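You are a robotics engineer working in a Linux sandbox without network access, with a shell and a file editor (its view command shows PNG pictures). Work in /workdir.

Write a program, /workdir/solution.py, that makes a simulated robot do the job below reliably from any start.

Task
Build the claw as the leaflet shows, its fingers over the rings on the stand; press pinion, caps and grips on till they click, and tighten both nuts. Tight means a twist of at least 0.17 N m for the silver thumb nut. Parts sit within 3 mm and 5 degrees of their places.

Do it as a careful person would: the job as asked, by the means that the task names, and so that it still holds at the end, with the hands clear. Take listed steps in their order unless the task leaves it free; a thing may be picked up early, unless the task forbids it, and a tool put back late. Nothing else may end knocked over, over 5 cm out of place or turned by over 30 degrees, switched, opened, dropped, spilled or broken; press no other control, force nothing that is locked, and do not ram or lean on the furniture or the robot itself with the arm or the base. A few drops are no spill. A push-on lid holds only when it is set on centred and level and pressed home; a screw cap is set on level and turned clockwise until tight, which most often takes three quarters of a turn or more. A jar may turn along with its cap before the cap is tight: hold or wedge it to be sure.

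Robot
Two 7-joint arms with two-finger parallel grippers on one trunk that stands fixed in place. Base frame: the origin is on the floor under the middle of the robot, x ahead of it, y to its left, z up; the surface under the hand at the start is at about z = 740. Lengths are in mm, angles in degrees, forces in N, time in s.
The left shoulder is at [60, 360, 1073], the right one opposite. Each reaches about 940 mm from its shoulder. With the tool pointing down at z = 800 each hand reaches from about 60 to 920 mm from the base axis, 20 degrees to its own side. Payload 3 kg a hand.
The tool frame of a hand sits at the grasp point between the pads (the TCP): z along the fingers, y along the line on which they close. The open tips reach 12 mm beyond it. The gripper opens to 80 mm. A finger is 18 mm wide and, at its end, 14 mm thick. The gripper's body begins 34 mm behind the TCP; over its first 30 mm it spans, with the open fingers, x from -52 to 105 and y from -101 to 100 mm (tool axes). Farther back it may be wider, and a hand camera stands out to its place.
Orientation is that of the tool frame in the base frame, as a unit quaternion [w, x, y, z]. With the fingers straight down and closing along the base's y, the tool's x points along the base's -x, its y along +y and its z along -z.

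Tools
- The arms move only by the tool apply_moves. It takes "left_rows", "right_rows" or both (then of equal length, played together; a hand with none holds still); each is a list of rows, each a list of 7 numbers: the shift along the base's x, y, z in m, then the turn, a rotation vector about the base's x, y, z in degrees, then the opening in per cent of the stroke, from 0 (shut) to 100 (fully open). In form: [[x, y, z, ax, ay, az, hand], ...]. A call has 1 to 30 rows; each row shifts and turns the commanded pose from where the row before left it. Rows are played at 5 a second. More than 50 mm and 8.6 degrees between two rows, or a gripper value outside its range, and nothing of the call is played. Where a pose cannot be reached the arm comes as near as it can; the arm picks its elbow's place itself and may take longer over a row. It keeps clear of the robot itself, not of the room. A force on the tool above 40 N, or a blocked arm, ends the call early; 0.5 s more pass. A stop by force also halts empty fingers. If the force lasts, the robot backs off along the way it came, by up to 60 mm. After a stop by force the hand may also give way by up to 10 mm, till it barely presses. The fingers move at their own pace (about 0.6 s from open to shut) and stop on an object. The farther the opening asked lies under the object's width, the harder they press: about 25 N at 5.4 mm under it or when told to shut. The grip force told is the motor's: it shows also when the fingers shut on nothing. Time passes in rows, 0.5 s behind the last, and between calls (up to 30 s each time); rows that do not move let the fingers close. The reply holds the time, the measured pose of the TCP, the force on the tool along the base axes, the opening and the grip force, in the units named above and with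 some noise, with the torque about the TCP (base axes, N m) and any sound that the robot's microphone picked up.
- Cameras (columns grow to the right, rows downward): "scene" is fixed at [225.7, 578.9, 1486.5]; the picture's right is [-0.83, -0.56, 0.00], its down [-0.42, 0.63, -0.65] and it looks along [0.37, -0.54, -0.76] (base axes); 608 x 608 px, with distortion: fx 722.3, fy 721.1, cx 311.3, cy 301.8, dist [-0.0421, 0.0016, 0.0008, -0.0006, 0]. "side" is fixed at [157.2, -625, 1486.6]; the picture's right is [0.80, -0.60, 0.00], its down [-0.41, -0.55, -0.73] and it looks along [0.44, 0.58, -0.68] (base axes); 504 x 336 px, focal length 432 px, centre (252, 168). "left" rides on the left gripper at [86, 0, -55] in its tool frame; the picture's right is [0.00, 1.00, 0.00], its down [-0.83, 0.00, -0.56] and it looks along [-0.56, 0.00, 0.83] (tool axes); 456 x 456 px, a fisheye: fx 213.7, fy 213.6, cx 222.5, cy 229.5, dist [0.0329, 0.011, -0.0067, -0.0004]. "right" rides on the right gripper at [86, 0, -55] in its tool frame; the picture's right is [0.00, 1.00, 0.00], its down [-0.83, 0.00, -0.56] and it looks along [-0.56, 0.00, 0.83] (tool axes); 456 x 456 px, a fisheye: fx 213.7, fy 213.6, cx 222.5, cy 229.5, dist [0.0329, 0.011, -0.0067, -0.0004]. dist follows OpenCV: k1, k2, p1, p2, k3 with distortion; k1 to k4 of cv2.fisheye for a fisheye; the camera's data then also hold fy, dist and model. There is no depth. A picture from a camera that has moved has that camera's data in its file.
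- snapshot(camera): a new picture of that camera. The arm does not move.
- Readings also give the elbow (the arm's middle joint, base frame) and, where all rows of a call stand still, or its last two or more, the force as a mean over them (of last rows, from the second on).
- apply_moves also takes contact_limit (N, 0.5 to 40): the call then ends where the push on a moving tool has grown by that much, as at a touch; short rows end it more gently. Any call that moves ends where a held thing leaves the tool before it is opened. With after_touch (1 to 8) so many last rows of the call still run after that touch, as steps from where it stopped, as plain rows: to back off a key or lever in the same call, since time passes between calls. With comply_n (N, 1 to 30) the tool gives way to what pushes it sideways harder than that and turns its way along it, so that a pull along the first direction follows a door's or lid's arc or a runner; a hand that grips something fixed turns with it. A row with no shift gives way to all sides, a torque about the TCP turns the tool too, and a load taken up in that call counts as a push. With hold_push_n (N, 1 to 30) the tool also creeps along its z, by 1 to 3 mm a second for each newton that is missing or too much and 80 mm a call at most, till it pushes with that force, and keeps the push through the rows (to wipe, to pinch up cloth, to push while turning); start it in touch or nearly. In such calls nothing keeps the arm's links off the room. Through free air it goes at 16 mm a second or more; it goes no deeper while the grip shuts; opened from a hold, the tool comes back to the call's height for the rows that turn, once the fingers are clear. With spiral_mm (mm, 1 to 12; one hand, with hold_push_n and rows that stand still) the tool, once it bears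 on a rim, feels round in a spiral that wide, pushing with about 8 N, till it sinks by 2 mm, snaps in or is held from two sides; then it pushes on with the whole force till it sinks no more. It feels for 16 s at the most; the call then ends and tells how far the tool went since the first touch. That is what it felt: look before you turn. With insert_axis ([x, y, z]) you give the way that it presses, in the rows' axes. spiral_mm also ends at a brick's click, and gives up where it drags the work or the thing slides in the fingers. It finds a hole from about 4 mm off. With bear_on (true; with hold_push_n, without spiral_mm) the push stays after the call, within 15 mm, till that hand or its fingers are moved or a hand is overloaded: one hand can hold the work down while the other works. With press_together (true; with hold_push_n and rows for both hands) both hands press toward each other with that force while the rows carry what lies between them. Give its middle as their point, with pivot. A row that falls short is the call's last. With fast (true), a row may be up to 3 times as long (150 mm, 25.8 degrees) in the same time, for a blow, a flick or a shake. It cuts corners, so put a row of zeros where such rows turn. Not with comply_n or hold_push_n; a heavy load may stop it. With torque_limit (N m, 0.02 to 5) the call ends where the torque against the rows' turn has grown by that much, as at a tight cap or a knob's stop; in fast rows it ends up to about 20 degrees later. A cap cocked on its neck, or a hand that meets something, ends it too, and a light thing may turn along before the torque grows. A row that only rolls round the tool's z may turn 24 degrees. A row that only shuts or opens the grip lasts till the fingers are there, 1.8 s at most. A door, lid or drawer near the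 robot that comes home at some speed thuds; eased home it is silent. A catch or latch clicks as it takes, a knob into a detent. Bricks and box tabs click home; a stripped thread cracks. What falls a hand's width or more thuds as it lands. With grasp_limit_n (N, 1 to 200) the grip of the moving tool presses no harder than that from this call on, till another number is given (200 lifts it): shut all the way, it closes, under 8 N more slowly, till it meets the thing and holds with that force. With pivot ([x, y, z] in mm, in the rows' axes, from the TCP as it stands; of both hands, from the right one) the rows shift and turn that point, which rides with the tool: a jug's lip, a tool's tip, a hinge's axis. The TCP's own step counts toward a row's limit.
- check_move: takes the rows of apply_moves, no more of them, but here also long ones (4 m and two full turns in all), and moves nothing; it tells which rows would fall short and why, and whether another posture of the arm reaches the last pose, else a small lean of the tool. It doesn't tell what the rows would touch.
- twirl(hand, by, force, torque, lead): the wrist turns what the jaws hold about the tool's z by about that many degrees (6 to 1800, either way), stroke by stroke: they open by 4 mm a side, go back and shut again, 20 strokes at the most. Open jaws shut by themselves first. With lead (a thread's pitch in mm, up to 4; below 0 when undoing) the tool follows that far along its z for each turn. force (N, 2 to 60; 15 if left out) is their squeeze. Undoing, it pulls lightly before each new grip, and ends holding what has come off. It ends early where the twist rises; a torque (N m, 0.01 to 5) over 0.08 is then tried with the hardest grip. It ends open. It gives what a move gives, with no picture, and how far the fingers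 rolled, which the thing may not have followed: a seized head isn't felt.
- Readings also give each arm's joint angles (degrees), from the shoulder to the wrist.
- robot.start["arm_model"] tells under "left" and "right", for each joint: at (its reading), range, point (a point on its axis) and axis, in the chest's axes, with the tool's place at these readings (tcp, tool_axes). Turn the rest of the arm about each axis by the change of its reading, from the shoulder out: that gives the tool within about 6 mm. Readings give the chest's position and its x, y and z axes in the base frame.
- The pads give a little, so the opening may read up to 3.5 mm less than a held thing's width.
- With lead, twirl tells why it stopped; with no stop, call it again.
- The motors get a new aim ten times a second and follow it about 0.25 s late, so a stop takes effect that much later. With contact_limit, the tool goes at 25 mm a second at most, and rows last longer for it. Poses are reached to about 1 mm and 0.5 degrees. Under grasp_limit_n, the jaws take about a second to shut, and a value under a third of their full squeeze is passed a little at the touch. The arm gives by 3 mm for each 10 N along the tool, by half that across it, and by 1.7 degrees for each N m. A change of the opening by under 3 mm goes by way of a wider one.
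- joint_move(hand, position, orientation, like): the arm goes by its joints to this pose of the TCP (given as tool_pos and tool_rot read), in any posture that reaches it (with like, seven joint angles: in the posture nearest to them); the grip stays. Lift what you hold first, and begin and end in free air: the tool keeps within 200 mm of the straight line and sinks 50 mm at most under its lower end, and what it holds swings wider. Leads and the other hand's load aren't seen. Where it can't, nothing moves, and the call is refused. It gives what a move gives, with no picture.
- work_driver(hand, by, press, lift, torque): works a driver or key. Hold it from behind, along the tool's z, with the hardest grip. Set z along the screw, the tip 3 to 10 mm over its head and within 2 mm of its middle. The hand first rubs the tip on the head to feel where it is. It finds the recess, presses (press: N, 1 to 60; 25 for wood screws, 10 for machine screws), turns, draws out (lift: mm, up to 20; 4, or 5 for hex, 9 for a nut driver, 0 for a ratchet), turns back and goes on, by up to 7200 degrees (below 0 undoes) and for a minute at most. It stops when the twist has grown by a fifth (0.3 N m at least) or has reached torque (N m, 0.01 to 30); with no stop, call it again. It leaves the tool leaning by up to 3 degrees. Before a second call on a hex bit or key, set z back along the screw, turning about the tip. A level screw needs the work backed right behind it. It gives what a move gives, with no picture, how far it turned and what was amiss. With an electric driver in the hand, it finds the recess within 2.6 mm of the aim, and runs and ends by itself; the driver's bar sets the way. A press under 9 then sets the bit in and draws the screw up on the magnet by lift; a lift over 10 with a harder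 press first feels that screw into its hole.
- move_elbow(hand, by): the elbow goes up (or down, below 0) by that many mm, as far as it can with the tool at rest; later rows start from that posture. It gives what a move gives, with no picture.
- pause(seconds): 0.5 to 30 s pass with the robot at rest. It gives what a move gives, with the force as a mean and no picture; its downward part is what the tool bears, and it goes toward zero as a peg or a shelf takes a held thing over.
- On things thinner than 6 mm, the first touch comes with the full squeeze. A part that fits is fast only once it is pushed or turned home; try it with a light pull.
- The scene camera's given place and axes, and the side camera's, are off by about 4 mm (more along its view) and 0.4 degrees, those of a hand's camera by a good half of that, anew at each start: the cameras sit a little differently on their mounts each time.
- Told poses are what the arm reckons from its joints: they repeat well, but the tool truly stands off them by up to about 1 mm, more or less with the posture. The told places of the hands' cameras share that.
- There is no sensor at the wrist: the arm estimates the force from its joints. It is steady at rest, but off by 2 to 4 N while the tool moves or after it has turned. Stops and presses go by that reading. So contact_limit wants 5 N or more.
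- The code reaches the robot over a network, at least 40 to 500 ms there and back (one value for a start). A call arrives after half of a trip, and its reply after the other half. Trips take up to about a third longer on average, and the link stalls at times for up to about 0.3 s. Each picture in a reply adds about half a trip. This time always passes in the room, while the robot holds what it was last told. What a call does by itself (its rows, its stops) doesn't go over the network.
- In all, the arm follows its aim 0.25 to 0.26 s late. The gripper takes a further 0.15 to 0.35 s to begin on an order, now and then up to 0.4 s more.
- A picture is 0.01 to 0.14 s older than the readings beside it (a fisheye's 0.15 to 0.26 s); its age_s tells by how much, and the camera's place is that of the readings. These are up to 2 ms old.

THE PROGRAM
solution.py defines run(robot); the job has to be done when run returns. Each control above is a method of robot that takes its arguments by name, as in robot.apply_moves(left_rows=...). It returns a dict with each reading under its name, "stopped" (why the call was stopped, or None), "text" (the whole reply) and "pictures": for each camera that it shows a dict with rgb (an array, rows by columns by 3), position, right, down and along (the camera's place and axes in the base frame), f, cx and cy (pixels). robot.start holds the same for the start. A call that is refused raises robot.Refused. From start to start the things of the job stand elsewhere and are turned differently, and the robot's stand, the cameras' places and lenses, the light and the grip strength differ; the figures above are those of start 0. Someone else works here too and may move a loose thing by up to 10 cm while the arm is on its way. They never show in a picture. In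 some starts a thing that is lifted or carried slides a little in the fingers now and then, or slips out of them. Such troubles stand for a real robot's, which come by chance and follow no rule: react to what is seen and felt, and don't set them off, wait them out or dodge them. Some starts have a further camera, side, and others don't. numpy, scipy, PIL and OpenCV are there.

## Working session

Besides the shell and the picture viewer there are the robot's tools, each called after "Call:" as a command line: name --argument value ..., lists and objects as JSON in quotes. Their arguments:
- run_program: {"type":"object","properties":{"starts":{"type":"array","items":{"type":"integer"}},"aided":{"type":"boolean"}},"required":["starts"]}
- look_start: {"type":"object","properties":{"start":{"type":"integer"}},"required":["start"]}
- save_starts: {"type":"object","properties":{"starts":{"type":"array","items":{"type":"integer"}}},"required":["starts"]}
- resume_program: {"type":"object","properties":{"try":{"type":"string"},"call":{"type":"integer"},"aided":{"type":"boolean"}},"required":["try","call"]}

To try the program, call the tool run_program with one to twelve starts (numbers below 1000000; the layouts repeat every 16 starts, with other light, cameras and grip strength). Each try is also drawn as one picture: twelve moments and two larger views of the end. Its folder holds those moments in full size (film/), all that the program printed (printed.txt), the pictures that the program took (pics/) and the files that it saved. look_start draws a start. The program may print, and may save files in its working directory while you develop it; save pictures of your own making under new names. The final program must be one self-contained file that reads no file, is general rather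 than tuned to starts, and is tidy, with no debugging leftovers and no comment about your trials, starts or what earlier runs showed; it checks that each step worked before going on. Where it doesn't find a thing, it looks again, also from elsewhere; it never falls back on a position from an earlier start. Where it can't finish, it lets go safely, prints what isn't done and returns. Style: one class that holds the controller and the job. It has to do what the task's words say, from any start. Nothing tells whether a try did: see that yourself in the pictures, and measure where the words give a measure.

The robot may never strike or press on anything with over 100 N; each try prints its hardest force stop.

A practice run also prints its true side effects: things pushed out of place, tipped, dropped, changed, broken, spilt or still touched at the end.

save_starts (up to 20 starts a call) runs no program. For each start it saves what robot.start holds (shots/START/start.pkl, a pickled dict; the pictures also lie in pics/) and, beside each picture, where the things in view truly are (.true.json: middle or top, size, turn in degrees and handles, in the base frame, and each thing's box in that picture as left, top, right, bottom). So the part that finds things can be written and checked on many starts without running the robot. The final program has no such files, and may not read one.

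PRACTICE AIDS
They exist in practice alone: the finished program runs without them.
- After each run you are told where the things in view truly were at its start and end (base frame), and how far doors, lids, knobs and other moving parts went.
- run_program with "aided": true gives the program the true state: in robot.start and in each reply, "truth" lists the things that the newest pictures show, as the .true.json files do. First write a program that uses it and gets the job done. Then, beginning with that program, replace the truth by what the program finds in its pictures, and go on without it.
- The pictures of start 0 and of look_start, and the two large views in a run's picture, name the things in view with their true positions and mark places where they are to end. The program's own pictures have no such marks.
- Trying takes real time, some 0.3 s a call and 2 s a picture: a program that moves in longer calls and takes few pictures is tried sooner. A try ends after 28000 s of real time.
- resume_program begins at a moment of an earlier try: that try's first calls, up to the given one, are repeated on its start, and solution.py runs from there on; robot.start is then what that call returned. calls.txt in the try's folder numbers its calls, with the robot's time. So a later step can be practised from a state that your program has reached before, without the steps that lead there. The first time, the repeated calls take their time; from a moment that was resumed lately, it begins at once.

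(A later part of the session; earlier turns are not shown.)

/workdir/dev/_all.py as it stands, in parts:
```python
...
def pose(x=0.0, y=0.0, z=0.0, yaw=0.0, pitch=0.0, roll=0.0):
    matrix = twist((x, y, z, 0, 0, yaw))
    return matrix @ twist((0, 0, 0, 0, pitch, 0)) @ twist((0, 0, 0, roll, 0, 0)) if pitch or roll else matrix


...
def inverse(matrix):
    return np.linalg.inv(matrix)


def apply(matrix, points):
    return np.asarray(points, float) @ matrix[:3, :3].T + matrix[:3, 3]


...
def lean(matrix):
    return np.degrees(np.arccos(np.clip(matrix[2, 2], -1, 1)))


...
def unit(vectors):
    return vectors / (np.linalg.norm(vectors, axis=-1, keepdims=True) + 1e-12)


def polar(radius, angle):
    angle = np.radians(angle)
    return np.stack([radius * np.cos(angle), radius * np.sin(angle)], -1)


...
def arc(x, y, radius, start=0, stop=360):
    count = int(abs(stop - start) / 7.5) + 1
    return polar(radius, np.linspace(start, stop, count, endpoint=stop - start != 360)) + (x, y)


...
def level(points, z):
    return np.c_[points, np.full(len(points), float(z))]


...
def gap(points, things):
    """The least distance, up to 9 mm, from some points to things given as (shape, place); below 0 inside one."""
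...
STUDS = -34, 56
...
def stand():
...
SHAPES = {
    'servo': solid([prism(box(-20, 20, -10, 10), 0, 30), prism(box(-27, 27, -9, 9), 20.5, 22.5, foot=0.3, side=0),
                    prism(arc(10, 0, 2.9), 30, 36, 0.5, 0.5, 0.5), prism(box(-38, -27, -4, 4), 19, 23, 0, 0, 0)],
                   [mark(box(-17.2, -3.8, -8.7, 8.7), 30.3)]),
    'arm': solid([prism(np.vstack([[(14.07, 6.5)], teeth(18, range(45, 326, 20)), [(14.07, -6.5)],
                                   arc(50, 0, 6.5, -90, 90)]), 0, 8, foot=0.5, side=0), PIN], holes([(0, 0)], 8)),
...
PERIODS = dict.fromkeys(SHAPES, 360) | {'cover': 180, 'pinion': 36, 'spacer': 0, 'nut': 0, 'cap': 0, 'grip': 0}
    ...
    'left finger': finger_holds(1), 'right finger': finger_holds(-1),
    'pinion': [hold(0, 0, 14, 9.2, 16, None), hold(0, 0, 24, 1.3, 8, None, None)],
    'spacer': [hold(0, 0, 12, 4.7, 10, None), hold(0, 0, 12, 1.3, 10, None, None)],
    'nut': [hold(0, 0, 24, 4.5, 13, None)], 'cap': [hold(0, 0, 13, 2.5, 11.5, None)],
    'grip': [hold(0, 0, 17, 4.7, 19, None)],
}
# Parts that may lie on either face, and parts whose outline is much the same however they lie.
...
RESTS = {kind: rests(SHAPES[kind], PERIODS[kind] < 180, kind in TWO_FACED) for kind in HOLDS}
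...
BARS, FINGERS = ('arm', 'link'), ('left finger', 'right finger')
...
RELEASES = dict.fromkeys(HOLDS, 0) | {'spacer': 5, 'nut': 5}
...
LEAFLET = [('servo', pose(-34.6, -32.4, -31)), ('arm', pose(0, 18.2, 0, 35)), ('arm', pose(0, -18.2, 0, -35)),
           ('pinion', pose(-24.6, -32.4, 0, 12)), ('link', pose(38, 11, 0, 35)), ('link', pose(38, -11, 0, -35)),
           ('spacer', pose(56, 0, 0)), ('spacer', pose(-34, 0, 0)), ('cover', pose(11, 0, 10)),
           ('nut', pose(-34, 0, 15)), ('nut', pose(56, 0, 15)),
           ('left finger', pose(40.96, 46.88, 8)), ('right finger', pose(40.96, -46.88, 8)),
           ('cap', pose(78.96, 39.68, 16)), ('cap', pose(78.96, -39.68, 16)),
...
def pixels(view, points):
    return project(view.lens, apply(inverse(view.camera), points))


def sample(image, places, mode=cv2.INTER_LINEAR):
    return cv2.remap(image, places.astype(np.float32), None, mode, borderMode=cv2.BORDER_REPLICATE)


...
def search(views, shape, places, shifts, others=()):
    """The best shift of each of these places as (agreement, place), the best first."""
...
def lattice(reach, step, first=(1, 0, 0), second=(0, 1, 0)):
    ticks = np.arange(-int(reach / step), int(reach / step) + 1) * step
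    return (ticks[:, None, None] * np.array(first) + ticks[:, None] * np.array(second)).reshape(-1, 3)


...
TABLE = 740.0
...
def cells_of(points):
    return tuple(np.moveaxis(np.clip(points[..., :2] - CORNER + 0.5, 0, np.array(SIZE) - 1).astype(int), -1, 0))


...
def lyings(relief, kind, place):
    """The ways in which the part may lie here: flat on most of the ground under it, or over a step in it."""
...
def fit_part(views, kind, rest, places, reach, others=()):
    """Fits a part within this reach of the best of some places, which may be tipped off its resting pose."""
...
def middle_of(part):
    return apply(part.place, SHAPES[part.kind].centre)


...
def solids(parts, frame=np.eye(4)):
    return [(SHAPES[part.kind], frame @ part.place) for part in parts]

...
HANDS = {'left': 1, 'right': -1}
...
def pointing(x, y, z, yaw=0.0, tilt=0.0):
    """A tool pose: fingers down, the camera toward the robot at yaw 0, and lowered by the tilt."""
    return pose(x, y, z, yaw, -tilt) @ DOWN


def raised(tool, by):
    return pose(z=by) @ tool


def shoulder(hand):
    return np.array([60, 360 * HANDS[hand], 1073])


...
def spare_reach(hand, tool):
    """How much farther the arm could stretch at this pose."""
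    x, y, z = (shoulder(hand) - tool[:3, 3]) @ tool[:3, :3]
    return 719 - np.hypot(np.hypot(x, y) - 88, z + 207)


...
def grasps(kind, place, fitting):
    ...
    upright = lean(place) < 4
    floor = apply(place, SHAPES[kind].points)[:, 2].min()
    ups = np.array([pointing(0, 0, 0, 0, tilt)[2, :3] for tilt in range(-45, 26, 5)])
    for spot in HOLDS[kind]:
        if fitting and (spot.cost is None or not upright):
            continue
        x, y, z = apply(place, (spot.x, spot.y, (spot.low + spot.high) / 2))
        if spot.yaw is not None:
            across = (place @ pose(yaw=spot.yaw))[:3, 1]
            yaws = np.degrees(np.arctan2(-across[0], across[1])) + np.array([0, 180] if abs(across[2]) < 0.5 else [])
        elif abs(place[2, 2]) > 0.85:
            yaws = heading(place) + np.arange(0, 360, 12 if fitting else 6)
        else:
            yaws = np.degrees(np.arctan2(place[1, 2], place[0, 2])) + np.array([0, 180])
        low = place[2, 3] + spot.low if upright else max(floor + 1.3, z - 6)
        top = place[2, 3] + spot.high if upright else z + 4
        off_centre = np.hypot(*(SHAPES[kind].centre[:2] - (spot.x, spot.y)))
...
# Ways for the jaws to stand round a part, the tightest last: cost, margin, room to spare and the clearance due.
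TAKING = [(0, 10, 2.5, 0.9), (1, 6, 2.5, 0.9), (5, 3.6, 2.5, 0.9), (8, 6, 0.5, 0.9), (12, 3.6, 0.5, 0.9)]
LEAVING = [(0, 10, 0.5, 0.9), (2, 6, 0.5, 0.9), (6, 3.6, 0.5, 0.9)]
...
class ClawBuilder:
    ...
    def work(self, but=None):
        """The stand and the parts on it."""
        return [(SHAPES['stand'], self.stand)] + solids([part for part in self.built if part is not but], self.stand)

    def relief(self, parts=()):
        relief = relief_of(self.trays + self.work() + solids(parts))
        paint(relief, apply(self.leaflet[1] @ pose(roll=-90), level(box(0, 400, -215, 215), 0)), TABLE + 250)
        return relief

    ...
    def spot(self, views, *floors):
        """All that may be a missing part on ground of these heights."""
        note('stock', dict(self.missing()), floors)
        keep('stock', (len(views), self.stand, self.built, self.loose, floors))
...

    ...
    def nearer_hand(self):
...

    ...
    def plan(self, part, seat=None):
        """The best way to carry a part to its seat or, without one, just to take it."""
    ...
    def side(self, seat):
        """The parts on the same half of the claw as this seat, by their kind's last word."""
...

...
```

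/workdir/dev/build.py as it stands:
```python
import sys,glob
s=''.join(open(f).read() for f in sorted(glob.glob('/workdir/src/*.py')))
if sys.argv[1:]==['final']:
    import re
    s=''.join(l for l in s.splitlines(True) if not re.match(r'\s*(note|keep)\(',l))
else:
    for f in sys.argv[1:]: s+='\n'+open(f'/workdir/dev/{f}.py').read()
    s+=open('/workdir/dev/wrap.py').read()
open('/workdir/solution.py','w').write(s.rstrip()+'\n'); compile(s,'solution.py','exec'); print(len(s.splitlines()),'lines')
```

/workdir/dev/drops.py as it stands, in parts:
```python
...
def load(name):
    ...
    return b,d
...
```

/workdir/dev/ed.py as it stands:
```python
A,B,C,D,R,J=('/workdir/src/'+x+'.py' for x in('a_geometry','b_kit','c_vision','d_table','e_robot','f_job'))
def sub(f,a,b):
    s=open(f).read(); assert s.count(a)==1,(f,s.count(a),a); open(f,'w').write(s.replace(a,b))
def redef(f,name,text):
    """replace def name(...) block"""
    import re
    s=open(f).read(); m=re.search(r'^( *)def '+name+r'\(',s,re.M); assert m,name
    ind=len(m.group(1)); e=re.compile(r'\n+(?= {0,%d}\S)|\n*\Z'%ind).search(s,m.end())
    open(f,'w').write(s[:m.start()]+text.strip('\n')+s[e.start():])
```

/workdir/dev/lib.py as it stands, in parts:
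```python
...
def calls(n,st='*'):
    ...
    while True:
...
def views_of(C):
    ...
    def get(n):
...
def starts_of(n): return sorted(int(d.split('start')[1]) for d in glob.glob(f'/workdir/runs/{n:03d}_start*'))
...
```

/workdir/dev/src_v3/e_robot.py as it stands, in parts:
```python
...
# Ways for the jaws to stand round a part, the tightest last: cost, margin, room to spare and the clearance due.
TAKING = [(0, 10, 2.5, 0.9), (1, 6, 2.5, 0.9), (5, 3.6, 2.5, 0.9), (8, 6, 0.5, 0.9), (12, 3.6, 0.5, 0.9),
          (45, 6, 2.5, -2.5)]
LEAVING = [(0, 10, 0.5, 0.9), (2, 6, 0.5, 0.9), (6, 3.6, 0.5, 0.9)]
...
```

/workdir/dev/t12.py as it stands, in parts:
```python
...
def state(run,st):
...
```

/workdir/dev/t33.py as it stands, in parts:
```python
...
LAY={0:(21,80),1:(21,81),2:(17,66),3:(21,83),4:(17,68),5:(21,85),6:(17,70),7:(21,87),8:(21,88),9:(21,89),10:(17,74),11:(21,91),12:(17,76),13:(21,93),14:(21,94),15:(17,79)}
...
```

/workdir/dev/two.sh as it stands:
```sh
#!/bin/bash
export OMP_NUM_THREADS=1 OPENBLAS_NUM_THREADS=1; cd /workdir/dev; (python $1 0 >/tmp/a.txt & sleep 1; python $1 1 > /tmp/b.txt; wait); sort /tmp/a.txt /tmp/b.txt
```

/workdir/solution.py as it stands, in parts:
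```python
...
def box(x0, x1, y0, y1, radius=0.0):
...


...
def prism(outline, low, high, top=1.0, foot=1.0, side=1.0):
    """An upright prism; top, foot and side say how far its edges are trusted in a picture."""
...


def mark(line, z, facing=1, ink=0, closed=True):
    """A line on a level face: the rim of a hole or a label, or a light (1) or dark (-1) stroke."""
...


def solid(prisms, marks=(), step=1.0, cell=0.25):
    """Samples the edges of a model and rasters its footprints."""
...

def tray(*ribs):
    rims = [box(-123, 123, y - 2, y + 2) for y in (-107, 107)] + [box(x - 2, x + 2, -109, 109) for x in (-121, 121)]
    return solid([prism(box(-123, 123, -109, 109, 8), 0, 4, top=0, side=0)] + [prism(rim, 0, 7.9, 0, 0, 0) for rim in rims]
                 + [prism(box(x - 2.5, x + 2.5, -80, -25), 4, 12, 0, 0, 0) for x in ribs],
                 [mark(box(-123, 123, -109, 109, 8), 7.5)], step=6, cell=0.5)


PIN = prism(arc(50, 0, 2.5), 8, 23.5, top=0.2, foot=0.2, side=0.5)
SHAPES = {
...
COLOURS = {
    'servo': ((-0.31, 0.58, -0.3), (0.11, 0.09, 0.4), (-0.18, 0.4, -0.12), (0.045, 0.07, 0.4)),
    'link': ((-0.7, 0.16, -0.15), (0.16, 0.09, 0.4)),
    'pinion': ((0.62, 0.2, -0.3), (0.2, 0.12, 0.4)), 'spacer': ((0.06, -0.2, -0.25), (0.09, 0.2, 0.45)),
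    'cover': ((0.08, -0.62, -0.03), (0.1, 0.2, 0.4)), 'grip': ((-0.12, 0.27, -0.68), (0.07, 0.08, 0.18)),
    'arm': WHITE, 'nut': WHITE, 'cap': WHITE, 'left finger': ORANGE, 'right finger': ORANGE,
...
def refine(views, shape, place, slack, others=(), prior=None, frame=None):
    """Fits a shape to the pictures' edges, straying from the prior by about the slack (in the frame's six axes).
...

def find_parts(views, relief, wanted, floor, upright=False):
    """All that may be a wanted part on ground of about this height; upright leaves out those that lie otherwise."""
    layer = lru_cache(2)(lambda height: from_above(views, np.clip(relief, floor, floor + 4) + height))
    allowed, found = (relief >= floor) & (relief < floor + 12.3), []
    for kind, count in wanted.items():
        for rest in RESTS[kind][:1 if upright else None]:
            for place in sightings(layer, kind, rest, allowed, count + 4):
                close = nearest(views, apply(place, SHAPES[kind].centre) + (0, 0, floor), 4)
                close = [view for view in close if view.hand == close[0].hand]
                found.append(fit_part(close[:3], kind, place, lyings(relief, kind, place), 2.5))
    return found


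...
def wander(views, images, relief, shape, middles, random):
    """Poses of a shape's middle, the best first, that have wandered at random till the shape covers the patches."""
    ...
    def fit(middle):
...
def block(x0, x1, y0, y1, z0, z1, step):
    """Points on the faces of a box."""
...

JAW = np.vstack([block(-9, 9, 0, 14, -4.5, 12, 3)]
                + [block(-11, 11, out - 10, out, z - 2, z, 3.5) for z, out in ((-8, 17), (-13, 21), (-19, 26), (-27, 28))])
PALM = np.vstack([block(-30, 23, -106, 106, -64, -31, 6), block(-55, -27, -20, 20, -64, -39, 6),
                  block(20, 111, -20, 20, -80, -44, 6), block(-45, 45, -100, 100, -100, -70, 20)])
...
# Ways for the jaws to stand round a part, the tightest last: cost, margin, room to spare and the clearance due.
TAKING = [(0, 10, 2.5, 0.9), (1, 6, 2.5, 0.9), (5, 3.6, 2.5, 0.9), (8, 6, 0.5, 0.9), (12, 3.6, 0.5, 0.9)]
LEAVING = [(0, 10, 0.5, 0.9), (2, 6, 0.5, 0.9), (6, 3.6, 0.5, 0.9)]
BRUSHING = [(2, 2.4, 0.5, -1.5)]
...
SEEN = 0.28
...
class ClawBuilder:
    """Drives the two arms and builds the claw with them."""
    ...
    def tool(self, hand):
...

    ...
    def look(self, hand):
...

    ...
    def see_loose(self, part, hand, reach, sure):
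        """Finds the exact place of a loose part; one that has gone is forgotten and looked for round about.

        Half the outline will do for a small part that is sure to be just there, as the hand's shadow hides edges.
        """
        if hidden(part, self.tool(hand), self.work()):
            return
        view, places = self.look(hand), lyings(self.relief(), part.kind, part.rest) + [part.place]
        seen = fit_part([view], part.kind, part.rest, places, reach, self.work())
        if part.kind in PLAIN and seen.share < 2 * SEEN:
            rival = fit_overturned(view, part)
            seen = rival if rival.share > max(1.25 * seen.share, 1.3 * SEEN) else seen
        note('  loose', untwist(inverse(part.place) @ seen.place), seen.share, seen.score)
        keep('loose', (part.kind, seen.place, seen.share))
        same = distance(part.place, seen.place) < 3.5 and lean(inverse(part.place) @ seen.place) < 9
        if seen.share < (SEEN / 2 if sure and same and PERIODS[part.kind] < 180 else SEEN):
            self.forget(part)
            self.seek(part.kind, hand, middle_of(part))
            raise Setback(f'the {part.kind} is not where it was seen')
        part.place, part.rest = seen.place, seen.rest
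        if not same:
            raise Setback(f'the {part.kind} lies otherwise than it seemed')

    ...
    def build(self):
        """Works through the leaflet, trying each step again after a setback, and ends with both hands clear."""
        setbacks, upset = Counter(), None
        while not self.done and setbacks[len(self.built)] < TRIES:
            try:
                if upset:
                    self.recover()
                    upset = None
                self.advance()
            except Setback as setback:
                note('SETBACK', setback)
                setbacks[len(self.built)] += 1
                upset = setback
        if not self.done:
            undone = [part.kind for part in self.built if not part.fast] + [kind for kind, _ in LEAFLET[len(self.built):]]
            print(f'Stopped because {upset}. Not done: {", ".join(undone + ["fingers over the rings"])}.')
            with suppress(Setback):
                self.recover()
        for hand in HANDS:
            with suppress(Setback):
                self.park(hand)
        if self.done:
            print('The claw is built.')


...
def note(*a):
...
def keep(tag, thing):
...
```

View /workdir/v/a.png

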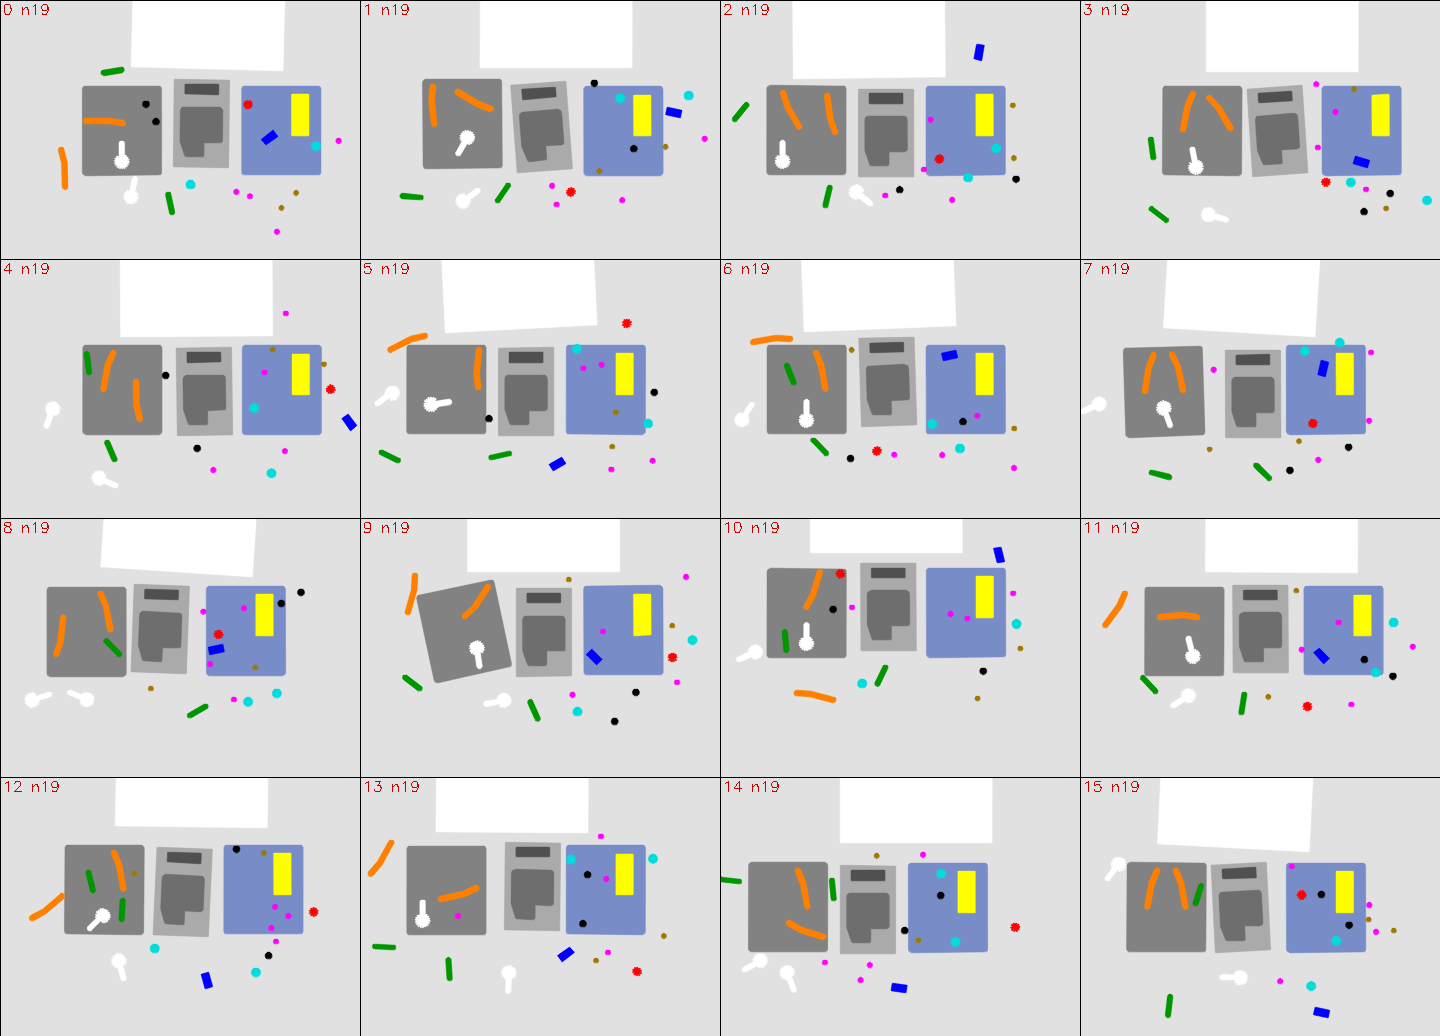

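```bash
cd /workdir/dev
cat > t34.py <<'E'
from t33 import *
import copy
half=int(sys.argv[1]); N=int(os.environ.get('N',400)); rng=np.random.default_rng(half+int(os.environ.get('SEED',0)))
S={l:state(*rs) for l,rs in LAY.items()}
BIG=('arm','link')+FINGERS
pool={True:[],False:[]}
for b in S.values():
    for q in b.loose:
        if q.kind!='cover': pool[q.kind in BIG].append(middle_of(q)[:2]-b.trays[0][1][:2,3])
allp=np.vstack([pool[True],pool[False]]); hull=ConvexHull(allp).equations
def make():
    b=copy.copy(S[int(rng.integers(16))]); b.loose=[copy.copy(q) for q in b.loose]; b.built=[]; b.misses=[]; b.drawn=False
    while True:
        i=int(rng.integers(19)); kind,seat=LEAFLET[i]
        if kind!='cover': break
    order=[]
    for k,s in LEAFLET[:i+1]:
        q=[q for q in b.loose if q.kind==k][0]; b.loose=[x for x in b.loose if x is not q]; order.append(q)
    part=order.pop(); rel=b.relief(); sh=SHAPES[kind]
    while True:
        P=pool[kind in BIG]; xy=P[rng.integers(len(P))]+rng.normal(0,50,2)
        if (hull[:,:2]@xy+hull[:,2]).max()>15: continue
        xy=xy+b.trays[0][1][:2,3]
        if min(np.hypot(*(xy-shoulder(h)[:2])) for h in HANDS)>890: continue
        p=pose(*xy,TABLE,rng.uniform(0,360))@RESTS[kind][0]; how=''
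        pts=apply(p,sh.points); low=pts.copy(); low[:,2]=TABLE+5
        if gap(low+0,[b.leaflet]+b.work())<0: continue
        grown=np.vstack([low[::5]+(*polar(15,a),0) for a in range(0,360,45)])
        if gap(grown,[b.leaflet]+b.work())<0 or rel[cells_of(grown)].max()>TABLE+100: continue
        grown[:,2]=TABLE+7
        if gap(grown,solids(b.loose))<8 or any(q.kind=='cover' and gap(grown+(0,0,7),solids([q]))<8 for q in b.loose+order): continue
        L=lyings(rel,kind,p); p=L[min(1,len(L)-1)]
        if lean(p)>1: how='tipped'
        if lean(p)>22 or (len(L)==1 and gap(apply(p,sh.points),b.trays)<-1):
            if rng.random()<0.3 and PERIODS[kind]<180: p=pose(*xy,TABLE,rng.uniform(0,360))@[r for r in RESTS[kind] if 60<lean(r)<120][0]; how='lying'
            else: p=L[0]; how='beside'
            ok=[]
            for r in np.arange(0,16,0.5):
                ok=[c for c in (lyings(rel,kind,pose(*polar(r,a))@p)[0] for a in range(0,360,90)) if gap(apply(raised(c,0.5),sh.points),b.trays)>0]
                if ok: break
            if not ok: continue
            p=ok[0]
        break
    part.place=p; part.rest=p
    for q,(k,s) in zip(order,LEAFLET): q.seat=q.place=s; b.built.append(q)
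    if spare_reach(b.nearer_hand(), b.stand @ pointing(STUDS[1], 0, 30)) < 15: b.stand=b.stand@pose(-40); b.drawn=True
    return b,part,seat,how
def solve(b,part,seat):
    kind=part.kind; p=b.plan(part,raised(seat,RELEASES[kind])); s='direct'
    if p.cost>20:
        p=b.plan(part); s='rel'; x,y,_=apply(inverse(b.stand),middle_of(part))
        if p.cost>35 and x>100 and abs(y)<160 and not b.drawn: b=copy.copy(b); b.stand=b.stand@pose(-40); s='draw'; p=b.plan(part)
    return s,p
if __name__=='__main__':
    R=[]; t0=time.time()
    while len(R)<N and time.time()-t0<520:
        b,part,seat,how=make(); t=time.time(); s,p=solve(b,part,seat)
        R.append((s,p.cost))
        if p.cost>60:
            f=b.leaflet[1]@pose(roll=-90); name=f'{half}_{len(R)}'
            print(f'{p.cost:4.0f}',part.kind,s,how,f'L{lean(part.place):.0f}',middle_of(part).round(),'st',apply(inverse(b.stand),middle_of(part))[:2].round(),'lf',apply(inverse(f),middle_of(part))[:2].round(),f'{time.time()-t:.0f}s',name)
            os.makedirs('/tmp/mc',exist_ok=True)
            pickle.dump((b.stand,[t[1] for t in b.trays],b.leaflet[1],b.loose,b.built,b.drawn,part,seat,how),open(f'/tmp/mc/{os.environ.get("SEED",0)}_{name}.pkl','wb'))
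    print('zz',len(R),Counter(s for s,c in R),'inf',sum(c==np.inf for s,c in R))
E
N=2000 ./two.sh t34.py
```

```text
  67 spacer rel lying L90 [ 594. -384.  754.] st [ -60. -331.] lf [-250. -324.] 0s 0_51
 inf spacer rel  L0 [640.   2. 745.] st [-69. -31.] lf [-305.  -37.] 42s 0_37
zz 196 Counter({'direct': 165, 'rel': 30, 'draw': 1}) inf 1
zz 226 Counter({'direct': 195, 'rel': 31}) inf 0
```

```bash
cd /workdir/dev && python - <<'E'
s=open('t34.py').read()
s=s.replace("b,part,seat,how=make(); t=time.time(); s,p=solve(b,part,seat)\n","""b,part,seat,how=make(); t=time.time(); m=middle_of(part); x,y,_=apply(inverse(b.stand),m); lx,ly,_=apply(inverse(b.leaflet[1]@pose(roll=-90)),m)
        risky=how in('lying','tipped') or abs(y)<115 and x>-110 or lx>-45 and abs(ly)<300 or min(np.hypot(*(m-shoulder(h))[:2]) for h in HANDS)>800
        s,p=solve(b,part,seat) if risky else ('skip',SimpleNamespace(cost=0))
""").replace("<520","<int(os.environ.get('T',520))")
open('t34.py','w').write(s)
E
SEED=10 N=20000 T=1500 ./two.sh t34.py > /tmp/mc10.txt; cat /tmp/mc10.txt
```

```text
Still running in the background as job /tmp/bash_jobs.1000/3e9eacc9fe47 (pid 28595).
```

```bash
cat /tmp/mc10.txt
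```

```text
  63 grip rel lying L90 [ 555. -220.  756.] st [ -75. -152.] lf [-274. -173.] 0s 1_1819
  64 grip rel lying L90 [601. -23. 756.] st [ -27. -113.] lf [-258.   21.] 0s 0_1243
  72 cap rel lying L90 [735. 157. 754.] st [ 83. 120.] lf [-111.  104.] 0s 0_113
  73 cap rel lying L90 [ 567. -186.  750.] st [ -78. -235.] lf [-264. -275.] 0s 0_1955
  73 spacer rel lying L90 [ 802. -372.  754.] st [ 170. -307.] lf [ -28. -327.] 0s 0_459
  74 grip rel lying L90 [ 622. -287.  752.] st [  -2. -307.] lf [-196. -358.] 0s 0_1277
  76 grip rel lying L90 [ 593. -170.  748.] st [ -85. -160.] lf [-300. -161.] 1s 1_242
  84 cap rel lying L90 [ 727. -250.  746.] st [  99. -340.] lf [-132. -207.] 1s 1_776
  88 cap rel lying L90 [546. -27. 746.] st [ -82. -118.] lf [-313.   16.] 1s 1_59
  90 grip rel lying L90 [ 674. -402.  748.] st [  41. -336.] lf [-156. -356.] 1s 0_1287
  90 grip rel lying L90 [ 774. -303.  748.] st [  98. -357.] lf [ -97. -321.] 1s 1_1899
  91 grip rel lying L90 [ 729. -160.  748.] st [  89. -116.] lf [-115. -100.] 1s 1_2539
  94 pinion draw lying L90 [798. 108. 752.] st [119. 117.] lf [-96. 116.] 2s 1_1847
  95 nut draw lying L90 [811. 201. 752.] st [184. 140.] lf [-41. 124.] 1s 1_308
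  97 grip rel lying L90 [ 863. -296.  748.] st [ 173. -297.] lf [ -28. -238.] 1s 0_973
 inf cap draw lying L90 [ 802. -186.  754.] st [ 172. -121.] lf [ -27. -141.] 1s 1_751
 inf cap draw lying L90 [775. -64. 746.] st [ 136. -123.] lf [ -63. -143.] 2s 1_1501
 inf grip rel  L0 [640.  32. 749.] st [-69.  -0.] lf [-304.   -6.] 58s 0_2123
 inf grip rel lying L90 [782. -60. 748.] st [  97. -114.] lf [-105.  -78.] 1s 1_733
 inf link draw tipped L20 [840.  95. 750.] st [158. 106.] lf [-66. 124.] 20s 1_2269
 inf spacer draw  L0 [836. 144. 745.] st [142. 122.] lf [-52.  64.] 38s 0_389
 inf spacer draw lying L90 [791. -64. 746.] st [ 162. -104.] lf [ -37. -150.] 2s 0_2538
 inf spacer rel  L0 [637. -38. 745.] st [-72. -71.] lf [-308.  -77.] 47s 1_865
 inf spacer rel lying L90 [ 672. -298.  746.] st [  49. -319.] lf [-145. -367.] 5s 0_1204
 inf spacer rel lying L90 [ 809. -204.  746.] st [ 181. -294.] lf [ -50. -160.] 0s 0_662
 inf spacer rel lying L90 [551. 150. 746.] st [-77. 110.] lf [-274.   66.] 7s 0_1441
zz 2684 Counter({'skip': 2159, 'rel': 319, 'direct': 201, 'draw': 5}) inf 6
zz 2855 Counter({'skip': 2325, 'rel': 339, 'direct': 181, 'draw': 10}) inf 5
```

```bash
cd /workdir/dev && cat > /tmp/e1.py <<'E'
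from ed import *
redef(B,'hold','''
def hold(x, y, width, low, high, yaw=0.0, cost=0.0, roll=0.0):
    """A spot for the jaws on a part, between two heights; yaw None is round, and cost None not good for fitting."""
    return SimpleNamespace(x=x, y=y, width=width, low=low, high=high, yaw=yaw, cost=cost, roll=roll)


def face_hold(height, x=0.0, y=0.0):
    """A spot for the jaws on the foot and the top of a part that lies on its side."""
    return hold(x, y, height, 0, height, 0, None, 90)
''')
sub(B,"""    'pinion': [hold(0, 0, 14, 9.2, 16, None), hold(0, 0, 24, 1.3, 8, None, None)],
    'spacer': [hold(0, 0, 12, 4.7, 10, None), hold(0, 0, 12, 1.3, 10, None, None)],
    'nut': [hold(0, 0, 24, 4.5, 13, None)], 'cap': [hold(0, 0, 13, 2.5, 11.5, None)],
    'grip': [hold(0, 0, 17, 4.7, 19, None)],
""","""    'pinion': [hold(0, 0, 14, 9.2, 16, None), hold(0, 0, 24, 1.3, 8, None, None), face_hold(16)],
    'spacer': [hold(0, 0, 12, 4.7, 10, None), hold(0, 0, 12, 1.3, 10, None, None), face_hold(10)],
    'nut': [hold(0, 0, 24, 4.5, 13, None), face_hold(13)],
    'cap': [hold(0, 0, 13, 2.5, 11.5, None), face_hold(12)],
    'grip': [hold(0, 0, 17, 4.7, 19, None), face_hold(19)],
""")
sub(R,"across = (place @ pose(yaw=spot.yaw))[:3, 1]","across = (place @ pose(yaw=spot.yaw, roll=spot.roll))[:3, 1]")
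sub(R,"(8, 6, 0.5, 0.9), (12, 3.6, 0.5, 0.9)]","(8, 6, 0.5, 0.9), (12, 3.6, 0.5, 0.9),\n          (80, 3.6, 0.5, -0.5)]")
E
PYTHONPATH=. python /tmp/e1.py; cat > t35.py <<'E'
from t34 import *
for f in sorted(glob.glob('/tmp/mc/*.pkl'))[half::2]:
    b=copy.copy(S[0]); b.stand,T,Lf,b.loose,b.built,b.drawn,part,seat,how=pickle.load(open(f,'rb'))
    b.trays=[(SHAPES[k],p) for k,p in zip(('blue tray','dark tray'),T)]; b.leaflet=SHAPES['easel'],Lf
    if gap(apply(part.place,SHAPES[part.kind].points),b.work())<0: continue
    t=time.time(); s,p=solve(b,part,seat)
    print(f'{p.cost:4.0f}',part.kind,s,how,middle_of(part).round(),vars(p).get('width'),f'{time.time()-t:.0f}s',f[8:-4])
E
./two.sh t35.py; cat t30.py
```

```text
  63 grip rel lying [ 555. -220.  756.] 17 0s 10_1_1819
  64 grip rel lying [601. -23. 756.] 17 1s 10_0_1243
  67 spacer rel lying [ 594. -384.  754.] 12 0s 0_0_51
  72 cap rel lying [735. 157. 754.] 13 0s 10_0_113
  73 cap rel lying [ 567. -186.  750.] 13 1s 10_0_1955
  73 spacer rel lying [ 802. -372.  754.] 12 0s 10_0_459
  74 grip rel lying [ 622. -287.  752.] 17 0s 10_0_1277
  76 grip rel lying [ 593. -170.  748.] 17 1s 10_1_242
  84 cap rel lying [ 727. -250.  746.] 13 1s 10_1_776
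  88 cap rel lying [546. -27. 746.] 13 1s 10_1_59
  90 grip rel lying [ 674. -402.  748.] 17 1s 10_0_1287
  90 grip rel lying [ 774. -303.  748.] 17 1s 10_1_1899
  91 grip rel lying [ 729. -160.  748.] 17 1s 10_1_2539
  94 pinion draw lying [798. 108. 752.] 24 2s 10_1_1847
  95 nut draw lying [811. 201. 752.] 24 1s 10_1_308
  97 grip rel lying [ 863. -296.  748.] 17 1s 10_0_973
 105 spacer draw  [836. 144. 745.] 12 35s 10_0_389
 107 cap draw lying [ 802. -186.  754.] 12 1s 10_1_751
 124 grip rel  [640.  32. 749.] 17 58s 10_0_2123
 124 spacer rel lying [551. 150. 746.] 10 8s 10_0_1441
 130 spacer rel lying [ 809. -204.  746.] 12 1s 10_0_662
 134 spacer rel lying [ 672. -298.  746.] 10 7s 10_0_1204
 135 link draw tipped [840.  95. 750.] 13 20s 10_1_2269
 138 cap draw lying [775. -64. 746.] 13 2s 10_1_1501
 182 grip rel lying [782. -60. 748.] 17 2s 10_1_733
 182 spacer draw lying [791. -64. 746.] 12 2s 10_0_2538
from t12 import *
for k in RESTS: print(k,[round(lean(r)) for r in RESTS[k]])
b=state(17,78); C=calls(17,78); V=views_of(C)
b.stand=[c['thing'] for c in C if c.get('tag')=='stand'][-1]
cap=min(b.loose,key=lambda p:distance(p.place,pose(826,-63,740)))
b.loose=[cap]; b.built=[SimpleNamespace(kind=k,seat=p,place=p,fast=True) for k,p in LEAFLET[:16]]
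t=time.time(); f=fit_overturned(V(483),cap); print(f.share,lean(f.place),f.place[:3,2],time.time()-t)
cap.place,cap.rest=f.place,f.rest
for i in range(4):
    t=time.time(); p=b.plan(cap,LEAFLET[16][1]); print('fit',d(p))
    if p.cost<1e3: break
    p=b.plan(cap); print(d(p),p.aside,coordinates(p.hand,cap.place@p.grasp),time.time()-t); b.carry=p; t=time.time()
    g,pl=plan_rest(p.hand,'cap',pose(0,p.aside,0)@inverse(p.grasp),p.width,b.free_spot('cap'),0); print(' rest',coordinates(p.hand,g),lean(g@inverse(p.grasp)),lean(pl),pl[:3,3],pl[:3,2],time.time()-t)
    cap.place=cap.rest=pl
for k in ('cap','grip','spacer','nut','pinion','servo','link'):
  for rest in RESTS[k][1:]:
    cap.kind=k; cap.place=cap.rest=pose(470,0,740,33)@rest; o=[]
    for i in range(4):
        if lean(cap.place)<1: break
        p=b.plan(cap); b.carry=p
        if p.cost==np.inf: o.append('inf'); break
        g,pl=plan_rest(p.hand,k,pose(0,p.aside,0)@inverse(p.grasp),p.width,b.free_spot(k),0); o.append(f'{p.cost:.0f} w{p.width} {lean(g@inverse(p.grasp)):.0f}>{lean(pl):.0f}')
        cap.place=cap.rest=pl
    print(k,round(lean(rest)),o)
```

```bash
cd /workdir/dev && cat > t36.py <<'E'
from lib import *
C=calls(21,94); V=views_of(C); sh=SHAPES['cap']; w0=sh.weight.copy(); hole=np.hypot(*sh.points[:,:2].T)<3
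for c in C:
    if c.get('tag')=='loose' and c['n'] in (431,468,470,481,483,492,495,497,506,510,512,522,527,529,533,535):
        k,p,s=c['thing']; v=V(c['n']); o=[]
        for w in (1,3):
            sh.weight=w0*np.where(hole,w,1); part=SimpleNamespace(kind=k,place=p); fits=[]
            foot = pose(*middle_of(part)[:2], 740); yaws = np.arange(0, 360, 180 / np.ptp(sh.points, axis=0).max())
            for rest in RESTS[k]:
                best = search([v], sh, [foot @ pose(yaw=yaw) @ rest for yaw in yaws], lattice(8, 1))[:6]
                fits += [fit_part([v], k, place, [place], 1) for _, place in best]
            D={}
            for f in fits:
                key='up' if lean(f.place)<45 else 'down' if lean(f.place)>135 else 'closed' if apply(inverse(f.place),v.camera[:3,3])[2]>6 else 'open'
                D[key]=max(D.get(key,0),f.share)
            o.append(' '.join(f'{x}:{D.get(x,0):.2f}' for x in ('up','closed','open','down')))
        print(c['n'],' | '.join(o))
E
python t36.py
```

```text
431 up:0.47 closed:0.74 open:0.75 down:0.35 | up:0.47 closed:0.74 open:0.73 down:0.27
468 up:0.70 closed:0.74 open:0.72 down:0.57 | up:0.70 closed:0.74 open:0.67 down:0.41
470 up:0.54 closed:0.68 open:0.74 down:0.39 | up:0.54 closed:0.68 open:0.70 down:0.31
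481 up:0.45 closed:0.57 open:0.37 down:0.35 | up:0.45 closed:0.37 open:0.41 down:0.29
483 up:0.32 closed:0.56 open:0.53 down:0.27 | up:0.32 closed:0.56 open:0.46 down:0.28
492 up:0.29 closed:0.47 open:0.41 down:0.24 | up:0.29 closed:0.47 open:0.34 down:0.24
495 up:0.56 closed:0.58 open:0.56 down:0.32 | up:0.56 closed:0.58 open:0.54 down:0.39
497 up:0.41 closed:0.51 open:0.57 down:0.30 | up:0.41 closed:0.50 open:0.60 down:0.26
506 up:0.44 closed:0.38 open:0.37 down:0.59 | up:0.44 closed:0.38 open:0.50 down:0.67
510 up:0.70 closed:0.59 open:0.58 down:0.66 | up:0.70 closed:0.59 open:0.68 down:0.64
512 up:0.60 closed:0.45 open:0.52 down:0.54 | up:0.60 closed:0.45 open:0.65 down:0.51
522 up:0.63 closed:0.56 open:0.54 down:0.50 | up:0.63 closed:0.56 open:0.67 down:0.40
527 up:0.74 closed:0.60 open:0.49 down:0.57 | up:0.74 closed:0.60 open:0.68 down:0.43
529 up:0.62 closed:0.36 open:0.48 down:0.40 | up:0.62 closed:0.36 open:0.64 down:0.34
533 up:0.49 closed:0.40 open:0.31 down:0.43 | up:0.49 closed:0.40 open:0.50 down:0.30
535 up:0.50 closed:0.39 open:0.31 down:0.36 | up:0.50 closed:0.39 open:0.46 down:0.25
```

```bash
cd /workdir/dev && cat > t37.py <<'E'
from lib import *
half=int(sys.argv[1])
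def ratio(view,kind,place):
    shape=SHAPES[kind]; up=unit(apply(inverse(place), view.camera[:3, 3]) - shape.centre)[2]
    z=shape.prisms[-1].high*(up>0)
    inner,outer=(np.median(sample(view.rgb,pixels(view,apply(place,level(arc(0,0,r),z)))[None]).mean(-1)) for r in (1.2,4.3))
    return inner,outer,up
for r,st in [(r,s) for r in (16,17,21) for s in starts_of(r)][half::2]:
    C=calls(r,st); V=views_of(C)
    for c in C:
        if c.get('tag')=='loose' and c['thing'][0] in('cap','grip'):
            k,p,s=c['thing']; i,o,up=ratio(V(c['n']),k,p)
            print(k,f'{(i+3)/(o+3):.2f} {i:.0f} {o:.0f} up{up:.2f} L{lean(p):.0f} s{s:.2f} {r}/{st}/{c["n"]}')
E
./two.sh t37.py > /tmp/r.txt; for k in cap grip; do grep -c ^$k /tmp/r.txt; grep ^$k /tmp/r.txt | head -32 | awk '$2<0.93'; done; grep -v L0 /tmp/r.txt | awk '$2>=0.93'
```

```text
237
cap 0.28 64 234 up-0.82 L180 s0.59 21/94/506
cap 0.46 35 80 up0.88 L90 s0.50 21/94/497
cap 0.49 122 253 up-0.61 L180 s0.66 21/94/510
cap 0.64 70 111 up-0.65 L90 s0.75 21/94/431
cap 0.65 70 109 up-0.86 L90 s0.73 21/94/470
cap 0.65 71 111 up-0.68 L90 s0.72 21/94/468
cap 0.69 57 84 up0.71 L90 s0.59 21/94/495
cap 0.84 84 100 up0.84 L0 s0.28 17/78/539
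cap 0.84 85 101 up0.85 L0 s0.28 17/78/536
cap 0.85 191 225 up-0.33 L180 s0.54 21/94/512
cap 0.87 74 85 up0.39 L90 s0.47 21/94/492
cap 0.88 76 86 up0.72 L0 s0.33 17/78/541
89
cap 0.97 126 130 up0.91 L90 s0.57 17/78/681
cap 0.97 143 147 up0.76 L90 s0.60 17/78/679
cap 0.97 92 94 up0.77 L90 s0.57 21/94/481
cap 0.99 102 103 up0.45 L38 s0.12 17/78/564
cap 0.99 91 91 up0.93 L90 s0.55 21/94/483
cap 1.00 184 184 up0.76 L90 s0.37 17/78/593
cap 1.01 128 127 up-0.06 L90 s0.50 21/94/522
cap 1.01 173 172 up0.75 L90 s0.44 17/78/597
cap 1.02 162 159 up0.91 L90 s0.43 17/78/599
cap 1.02 167 163 up0.76 L90 s0.59 21/94/527
grip 0.97 36 37 up0.55 L104 s0.09 17/64/741
grip 1.00 49 49 up0.11 L135 s0.23 17/64/618
grip 1.01 47 46 up0.04 L135 s0.29 17/64/615
grip 1.02 91 89 up-0.08 L135 s0.45 17/64/553
```

```bash
cd /workdir/dev && cat > /tmp/e2.py <<'E'
from ed import *
sub(D,"def find_parts(views, relief",'''def shows_hole(view, part):
    """Whether a cap or grip has a dark spot where its closed top should be."""
    top = part.place @ pose(z=SHAPES[part.kind].prisms[-1].high)
    circles = apply(top, [level(arc(0, 0, radius), 0) for radius in (1.2, 4.3)])
    middle, ring = np.median(sample(view.rgb, pixels(view, circles)).mean(2), 1) + 3
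    return unit(apply(inverse(top), view.camera[:3, 3]))[2] > 0.5 and middle < 0.8 * ring


def find_parts(views, relief''')
sub(J,"""        note('  loose', untwist""","""        if part.kind in ('cap', 'grip') and seen.share > SEEN and shows_hole(view, seen):
            seen.place = seen.rest = seen.place @ pose(z=SHAPES[part.kind].prisms[-1].high, pitch=180)
        note('  loose', untwist""")
E
PYTHONPATH=. python /tmp/e2.py; python build.py final; awk 'length>120{print FILENAME":"FNR": "$0}' ../solution.py; python -m pyflakes ../solution.py 2>&1 | head; python -m pycodestyle --version; python -m flake8 --version; python -m pylint --version
```

```text
1946 lines
../solution.py:272:     return solid([prism(box(-123, 123, -109, 109, 8), 0, 4, top=0, side=0)] + [prism(rim, 0, 7.9, 0, 0, 0) for rim in rims]
../solution.py:566:     seen, share = refine([view], shape, place, (0.2 if kind == 'servo' else 0.6, 0.3, 0.3, 0.3, 0.3, 1), frame=view.tool)
../solution.py:778:     found = [pose(z=np.percentile(relief[cells_of(points[points[:, 2] < low + 1.5])], 50, method='nearest') - low) @ place]
../solution.py:817:     gate = (cv2.blur(colour, (11, 11)) * np.abs(cv2.blur(np.abs(grains), (int(radius) + 8,) * 2)) ** 0.5 * allowed).ravel()
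../solution.py:914:         world, facing = middles[:, None] + (points - shape.centre) @ turns.transpose(0, 2, 1), normals @ turns.transpose(0, 2, 1)
../solution.py:964:     found = [fit(middle) for middle in islice(wander(views, images, relief, shape, random.choice(spots, 2000), random), 10)]
../solution.py:1052:                 + [block(-11, 11, out - 10, out, z - 2, z, 3.5) for z, out in ((-8, 17), (-13, 21), (-19, 26), (-27, 28))])
../solution.py:1488:             loose, built = ([part for part in parts if COLOURS[part.kind] == COLOURS[kind]] for parts in (self.loose, self.built))
../solution.py:1934:             undone = [part.kind for part in self.built if not part.fast] + [kind for kind, _ in LEAFLET[len(self.built):]]
python3.13: No module named pyflakes
python3.13: No module named pycodestyle
python3.13: No module named flake8
python3.13: No module named pylint
```

```bash
cd /workdir/dev && cat > /tmp/e3.py <<'E'
from ed import *
redef(B,'tray','''
def tray(*ribs):
    border = box(-123, 123, -109, 109, 8)
    rims = [box(-123, 123, y - 2, y + 2) for y in (-107, 107)] + [box(x - 2, x + 2, -109, 109) for x in (-121, 121)]
    prisms = [prism(border, 0, 4, top=0, side=0)] + [prism(rim, 0, 7.9, 0, 0, 0) for rim in rims]
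    prisms += [prism(box(x - 2.5, x + 2.5, -80, -25), 4, 12, 0, 0, 0) for x in ribs]
    return solid(prisms, [mark(border, 7.5)], step=6, cell=0.5)
''')
sub(C,"""    seen, share = refine([view], shape, place, (0.2 if kind == 'servo' else 0.6, 0.3, 0.3, 0.3, 0.3, 1), frame=view.tool)
""","""    slack = 0.2 if kind == 'servo' else 0.6, 0.3, 0.3, 0.3, 0.3, 1
    seen, share = refine([view], shape, place, slack, frame=view.tool)
""")
sub(D,"""    found = [pose(z=np.percentile(relief[cells_of(points[points[:, 2] < low + 1.5])], 50, method='nearest') - low) @ place]
""","""    ground = np.percentile(relief[cells_of(points[points[:, 2] < low + 1.5])], 50, method='nearest')
    found = [pose(z=ground - low) @ place]
""")
sub(D,"""    gate = (cv2.blur(colour, (11, 11)) * np.abs(cv2.blur(np.abs(grains), (int(radius) + 8,) * 2)) ** 0.5 * allowed).ravel()
""","""    busy = np.abs(cv2.blur(np.abs(grains), (int(radius) + 8,) * 2))
    gate = (cv2.blur(colour, (11, 11)) * busy ** 0.5 * allowed).ravel()
""")
sub(D,"""        world, facing = middles[:, None] + (points - shape.centre) @ turns.transpose(0, 2, 1), normals @ turns.transpose(0, 2, 1)
""","""        axes = turns.transpose(0, 2, 1)
        world, facing = middles[:, None] + (points - shape.centre) @ axes, normals @ axes
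""")
sub(D,"""    found = [fit(middle) for middle in islice(wander(views, images, relief, shape, random.choice(spots, 2000), random), 10)]
""","""    middles = wander(views, images, relief, shape, random.choice(spots, 2000), random)
    found = [fit(middle) for middle in islice(middles, 10)]
""")
sub(R,"""JAW = np.vstack([block(-9, 9, 0, 14, -4.5, 12, 3)]
                + [block(-11, 11, out - 10, out, z - 2, z, 3.5) for z, out in ((-8, 17), (-13, 21), (-19, 26), (-27, 28))])
""","""JAW = np.vstack([block(-9, 9, 0, 14, -4.5, 12, 3)] + [block(-11, 11, out - 10, out, z - 2, z, 3.5)
                                                      for z, out in ((-8, 17), (-13, 21), (-19, 26), (-27, 28))])
""")
sub(J,"""            loose, built = ([part for part in parts if COLOURS[part.kind] == COLOURS[kind]] for parts in (self.loose, self.built))
""","""            loose, built = ([part for part in parts if COLOURS[part.kind] == COLOURS[kind]]
                            for parts in (self.loose, self.built))
""")
sub(J,"""            undone = [part.kind for part in self.built if not part.fast] + [kind for kind, _ in LEAFLET[len(self.built):]]
            print(f'Stopped because {upset}. Not done: {", ".join(undone + ["fingers over the rings"])}.')
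""","""            undone = [part.kind for part in self.built if not part.fast]
            undone += [kind for kind, _ in LEAFLET[len(self.built):]] + ['fingers over the rings']
            print(f'Stopped. Not done: {", ".join(undone)}.')
""")
sub(J,"""                note('SETBACK', setback)
""","""                note('SETBACK', setback)
                print(f'Setback: {setback}.')
""")
sub(R,"""TAKING = [(0, 10, 2.5, 0.9), (1, 6, 2.5, 0.9), (5, 3.6, 2.5, 0.9), (8, 6, 0.5, 0.9), (12, 3.6, 0.5, 0.9),
          (80, 3.6, 0.5, -0.5)]""","""TAKING = [(0, 10, 2.5, 0.9), (1, 6, 2.5, 0.9), (5, 3.6, 2.5, 0.9),
          (8, 6, 0.5, 0.9), (12, 3.6, 0.5, 0.9), (80, 3.6, 0.5, -0.5)]""")
E
PYTHONPATH=. python /tmp/e3.py; python build.py final; awk 'length>120{print FILENAME":"FNR": "$0}' ../solution.py
cat > lint.py <<'E'
import ast,re
s=open('/workdir/solution.py').read(); t=ast.parse(s)
names=[n.id for n in ast.walk(t) if isinstance(n,ast.Name) and isinstance(n.ctx,ast.Load)]+[n.attr for n in ast.walk(t) if isinstance(n,ast.Attribute) and isinstance(n.ctx,ast.Load)]
for n in ast.walk(t):
    if isinstance(n,ast.FunctionDef):
        if n.name not in names: print('unused def',n.name)
        L={x.id for x in ast.walk(n) if isinstance(x,ast.Name) and isinstance(x.ctx,ast.Load)}
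        for v in {x.id for x in ast.walk(n) if isinstance(x,ast.Name) and isinstance(x.ctx,ast.Store)}|{a.arg for a in n.args.args}:
            if v not in L and v!='_': print('unused',v,'in',n.name)
    if isinstance(n,(ast.Import,ast.ImportFrom)):
        for a in n.names:
            if (a.asname or a.name) not in names: print('import',a.name)
for n in t.body:
    if isinstance(n,ast.Assign):
        for x in ast.walk(n):
            if isinstance(x,ast.Name) and isinstance(x.ctx,ast.Store) and x.id not in names: print('global',x.id)
L=s.split('\n')
for i,l in enumerate(L):
    if l!=l.rstrip(): print('trailing',i+1)
    if l.startswith('# ----') and (L[i-1] or L[i-2] or not L[i-3]): print('blank',i+1)
    if re.match(r'(def|class) ',l) and not L[i-2].startswith('# ---') and (L[i-1] or L[i-2]): print('blank def',i+1)
E
python lint.py; cat dr.sh; cat >> x5.py <<'E'
_let_go = ClawBuilder.let_go
def let_go(self, hand, opening=0.0):
    if self.carry and lean(self.tool(hand) @ self.carry.held) > 5:
        v = self.look(hand); keep('held', (self.carry.part.kind, v.tool @ self.carry.held, v.tool @ self.carry.held, 0)); note('RELEASE')
    _let_go(self, hand, opening)
ClawBuilder.let_go = let_go
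E
python build.py x5
```

```text
1955 lines
unused def run
unused def __init__
blank 637
blank 995
#!/bin/bash
r=$(printf %03d $1); shift
for s in ${@:-$(ls -d /workdir/runs/${r}_start* | sed 's/.*start//' | sort -n)}; do echo "== $s: $(grep -E "SETBACK|relocate|drawn|REFUSED|END|found|put down" /workdir/runs/${r}_start$s/log.txt | grep -v "SETBACK dropped" | sed -E 's/^\[([0-9]+) [0-9]+s\]/\1/; s/ SETBACK DROP/ \nDROP/; s/SETBACK (the )?/!/; s/ lies otherwise than it seemed/ other/; s/ is not where it was seen/ gone/; s/found [a-z ]*/F/; s/put down.*lean/put/; s/ above.*//; s/relocate/rel/; s/ False//; s/ True/T/; s/lean ([0-9]+)\.[0-9]*/L\1/; s/\.( |\])/\1/g; s/(rel|put) ([0-9]+)\.[0-9]*/\1 \2/' | tr -s ' ' | cut -c1-60 | tr '\n' ';' | sed 's/;DROP/\n   DROP/g')"; done
2063 lines
```

```bash
cd /workdir/dev && python - <<'E'
import glob
for f in sorted(glob.glob('/workdir/src/*.py')):
    s=open(f).read().rstrip('\n'); open(f,'w').write(s+('\n' if 'f_job' in f else '\n\n\n'))
E
python build.py final && python lint.py && cp ../solution.py final_candidate.py && python dry.py 3 | tail -2 | cut -c1-400; python build.py x5
```

```text
1957 lines
unused def run
unused def __init__
The claw is built.
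1028.5000000000068 Counter() []
2065 lines
```

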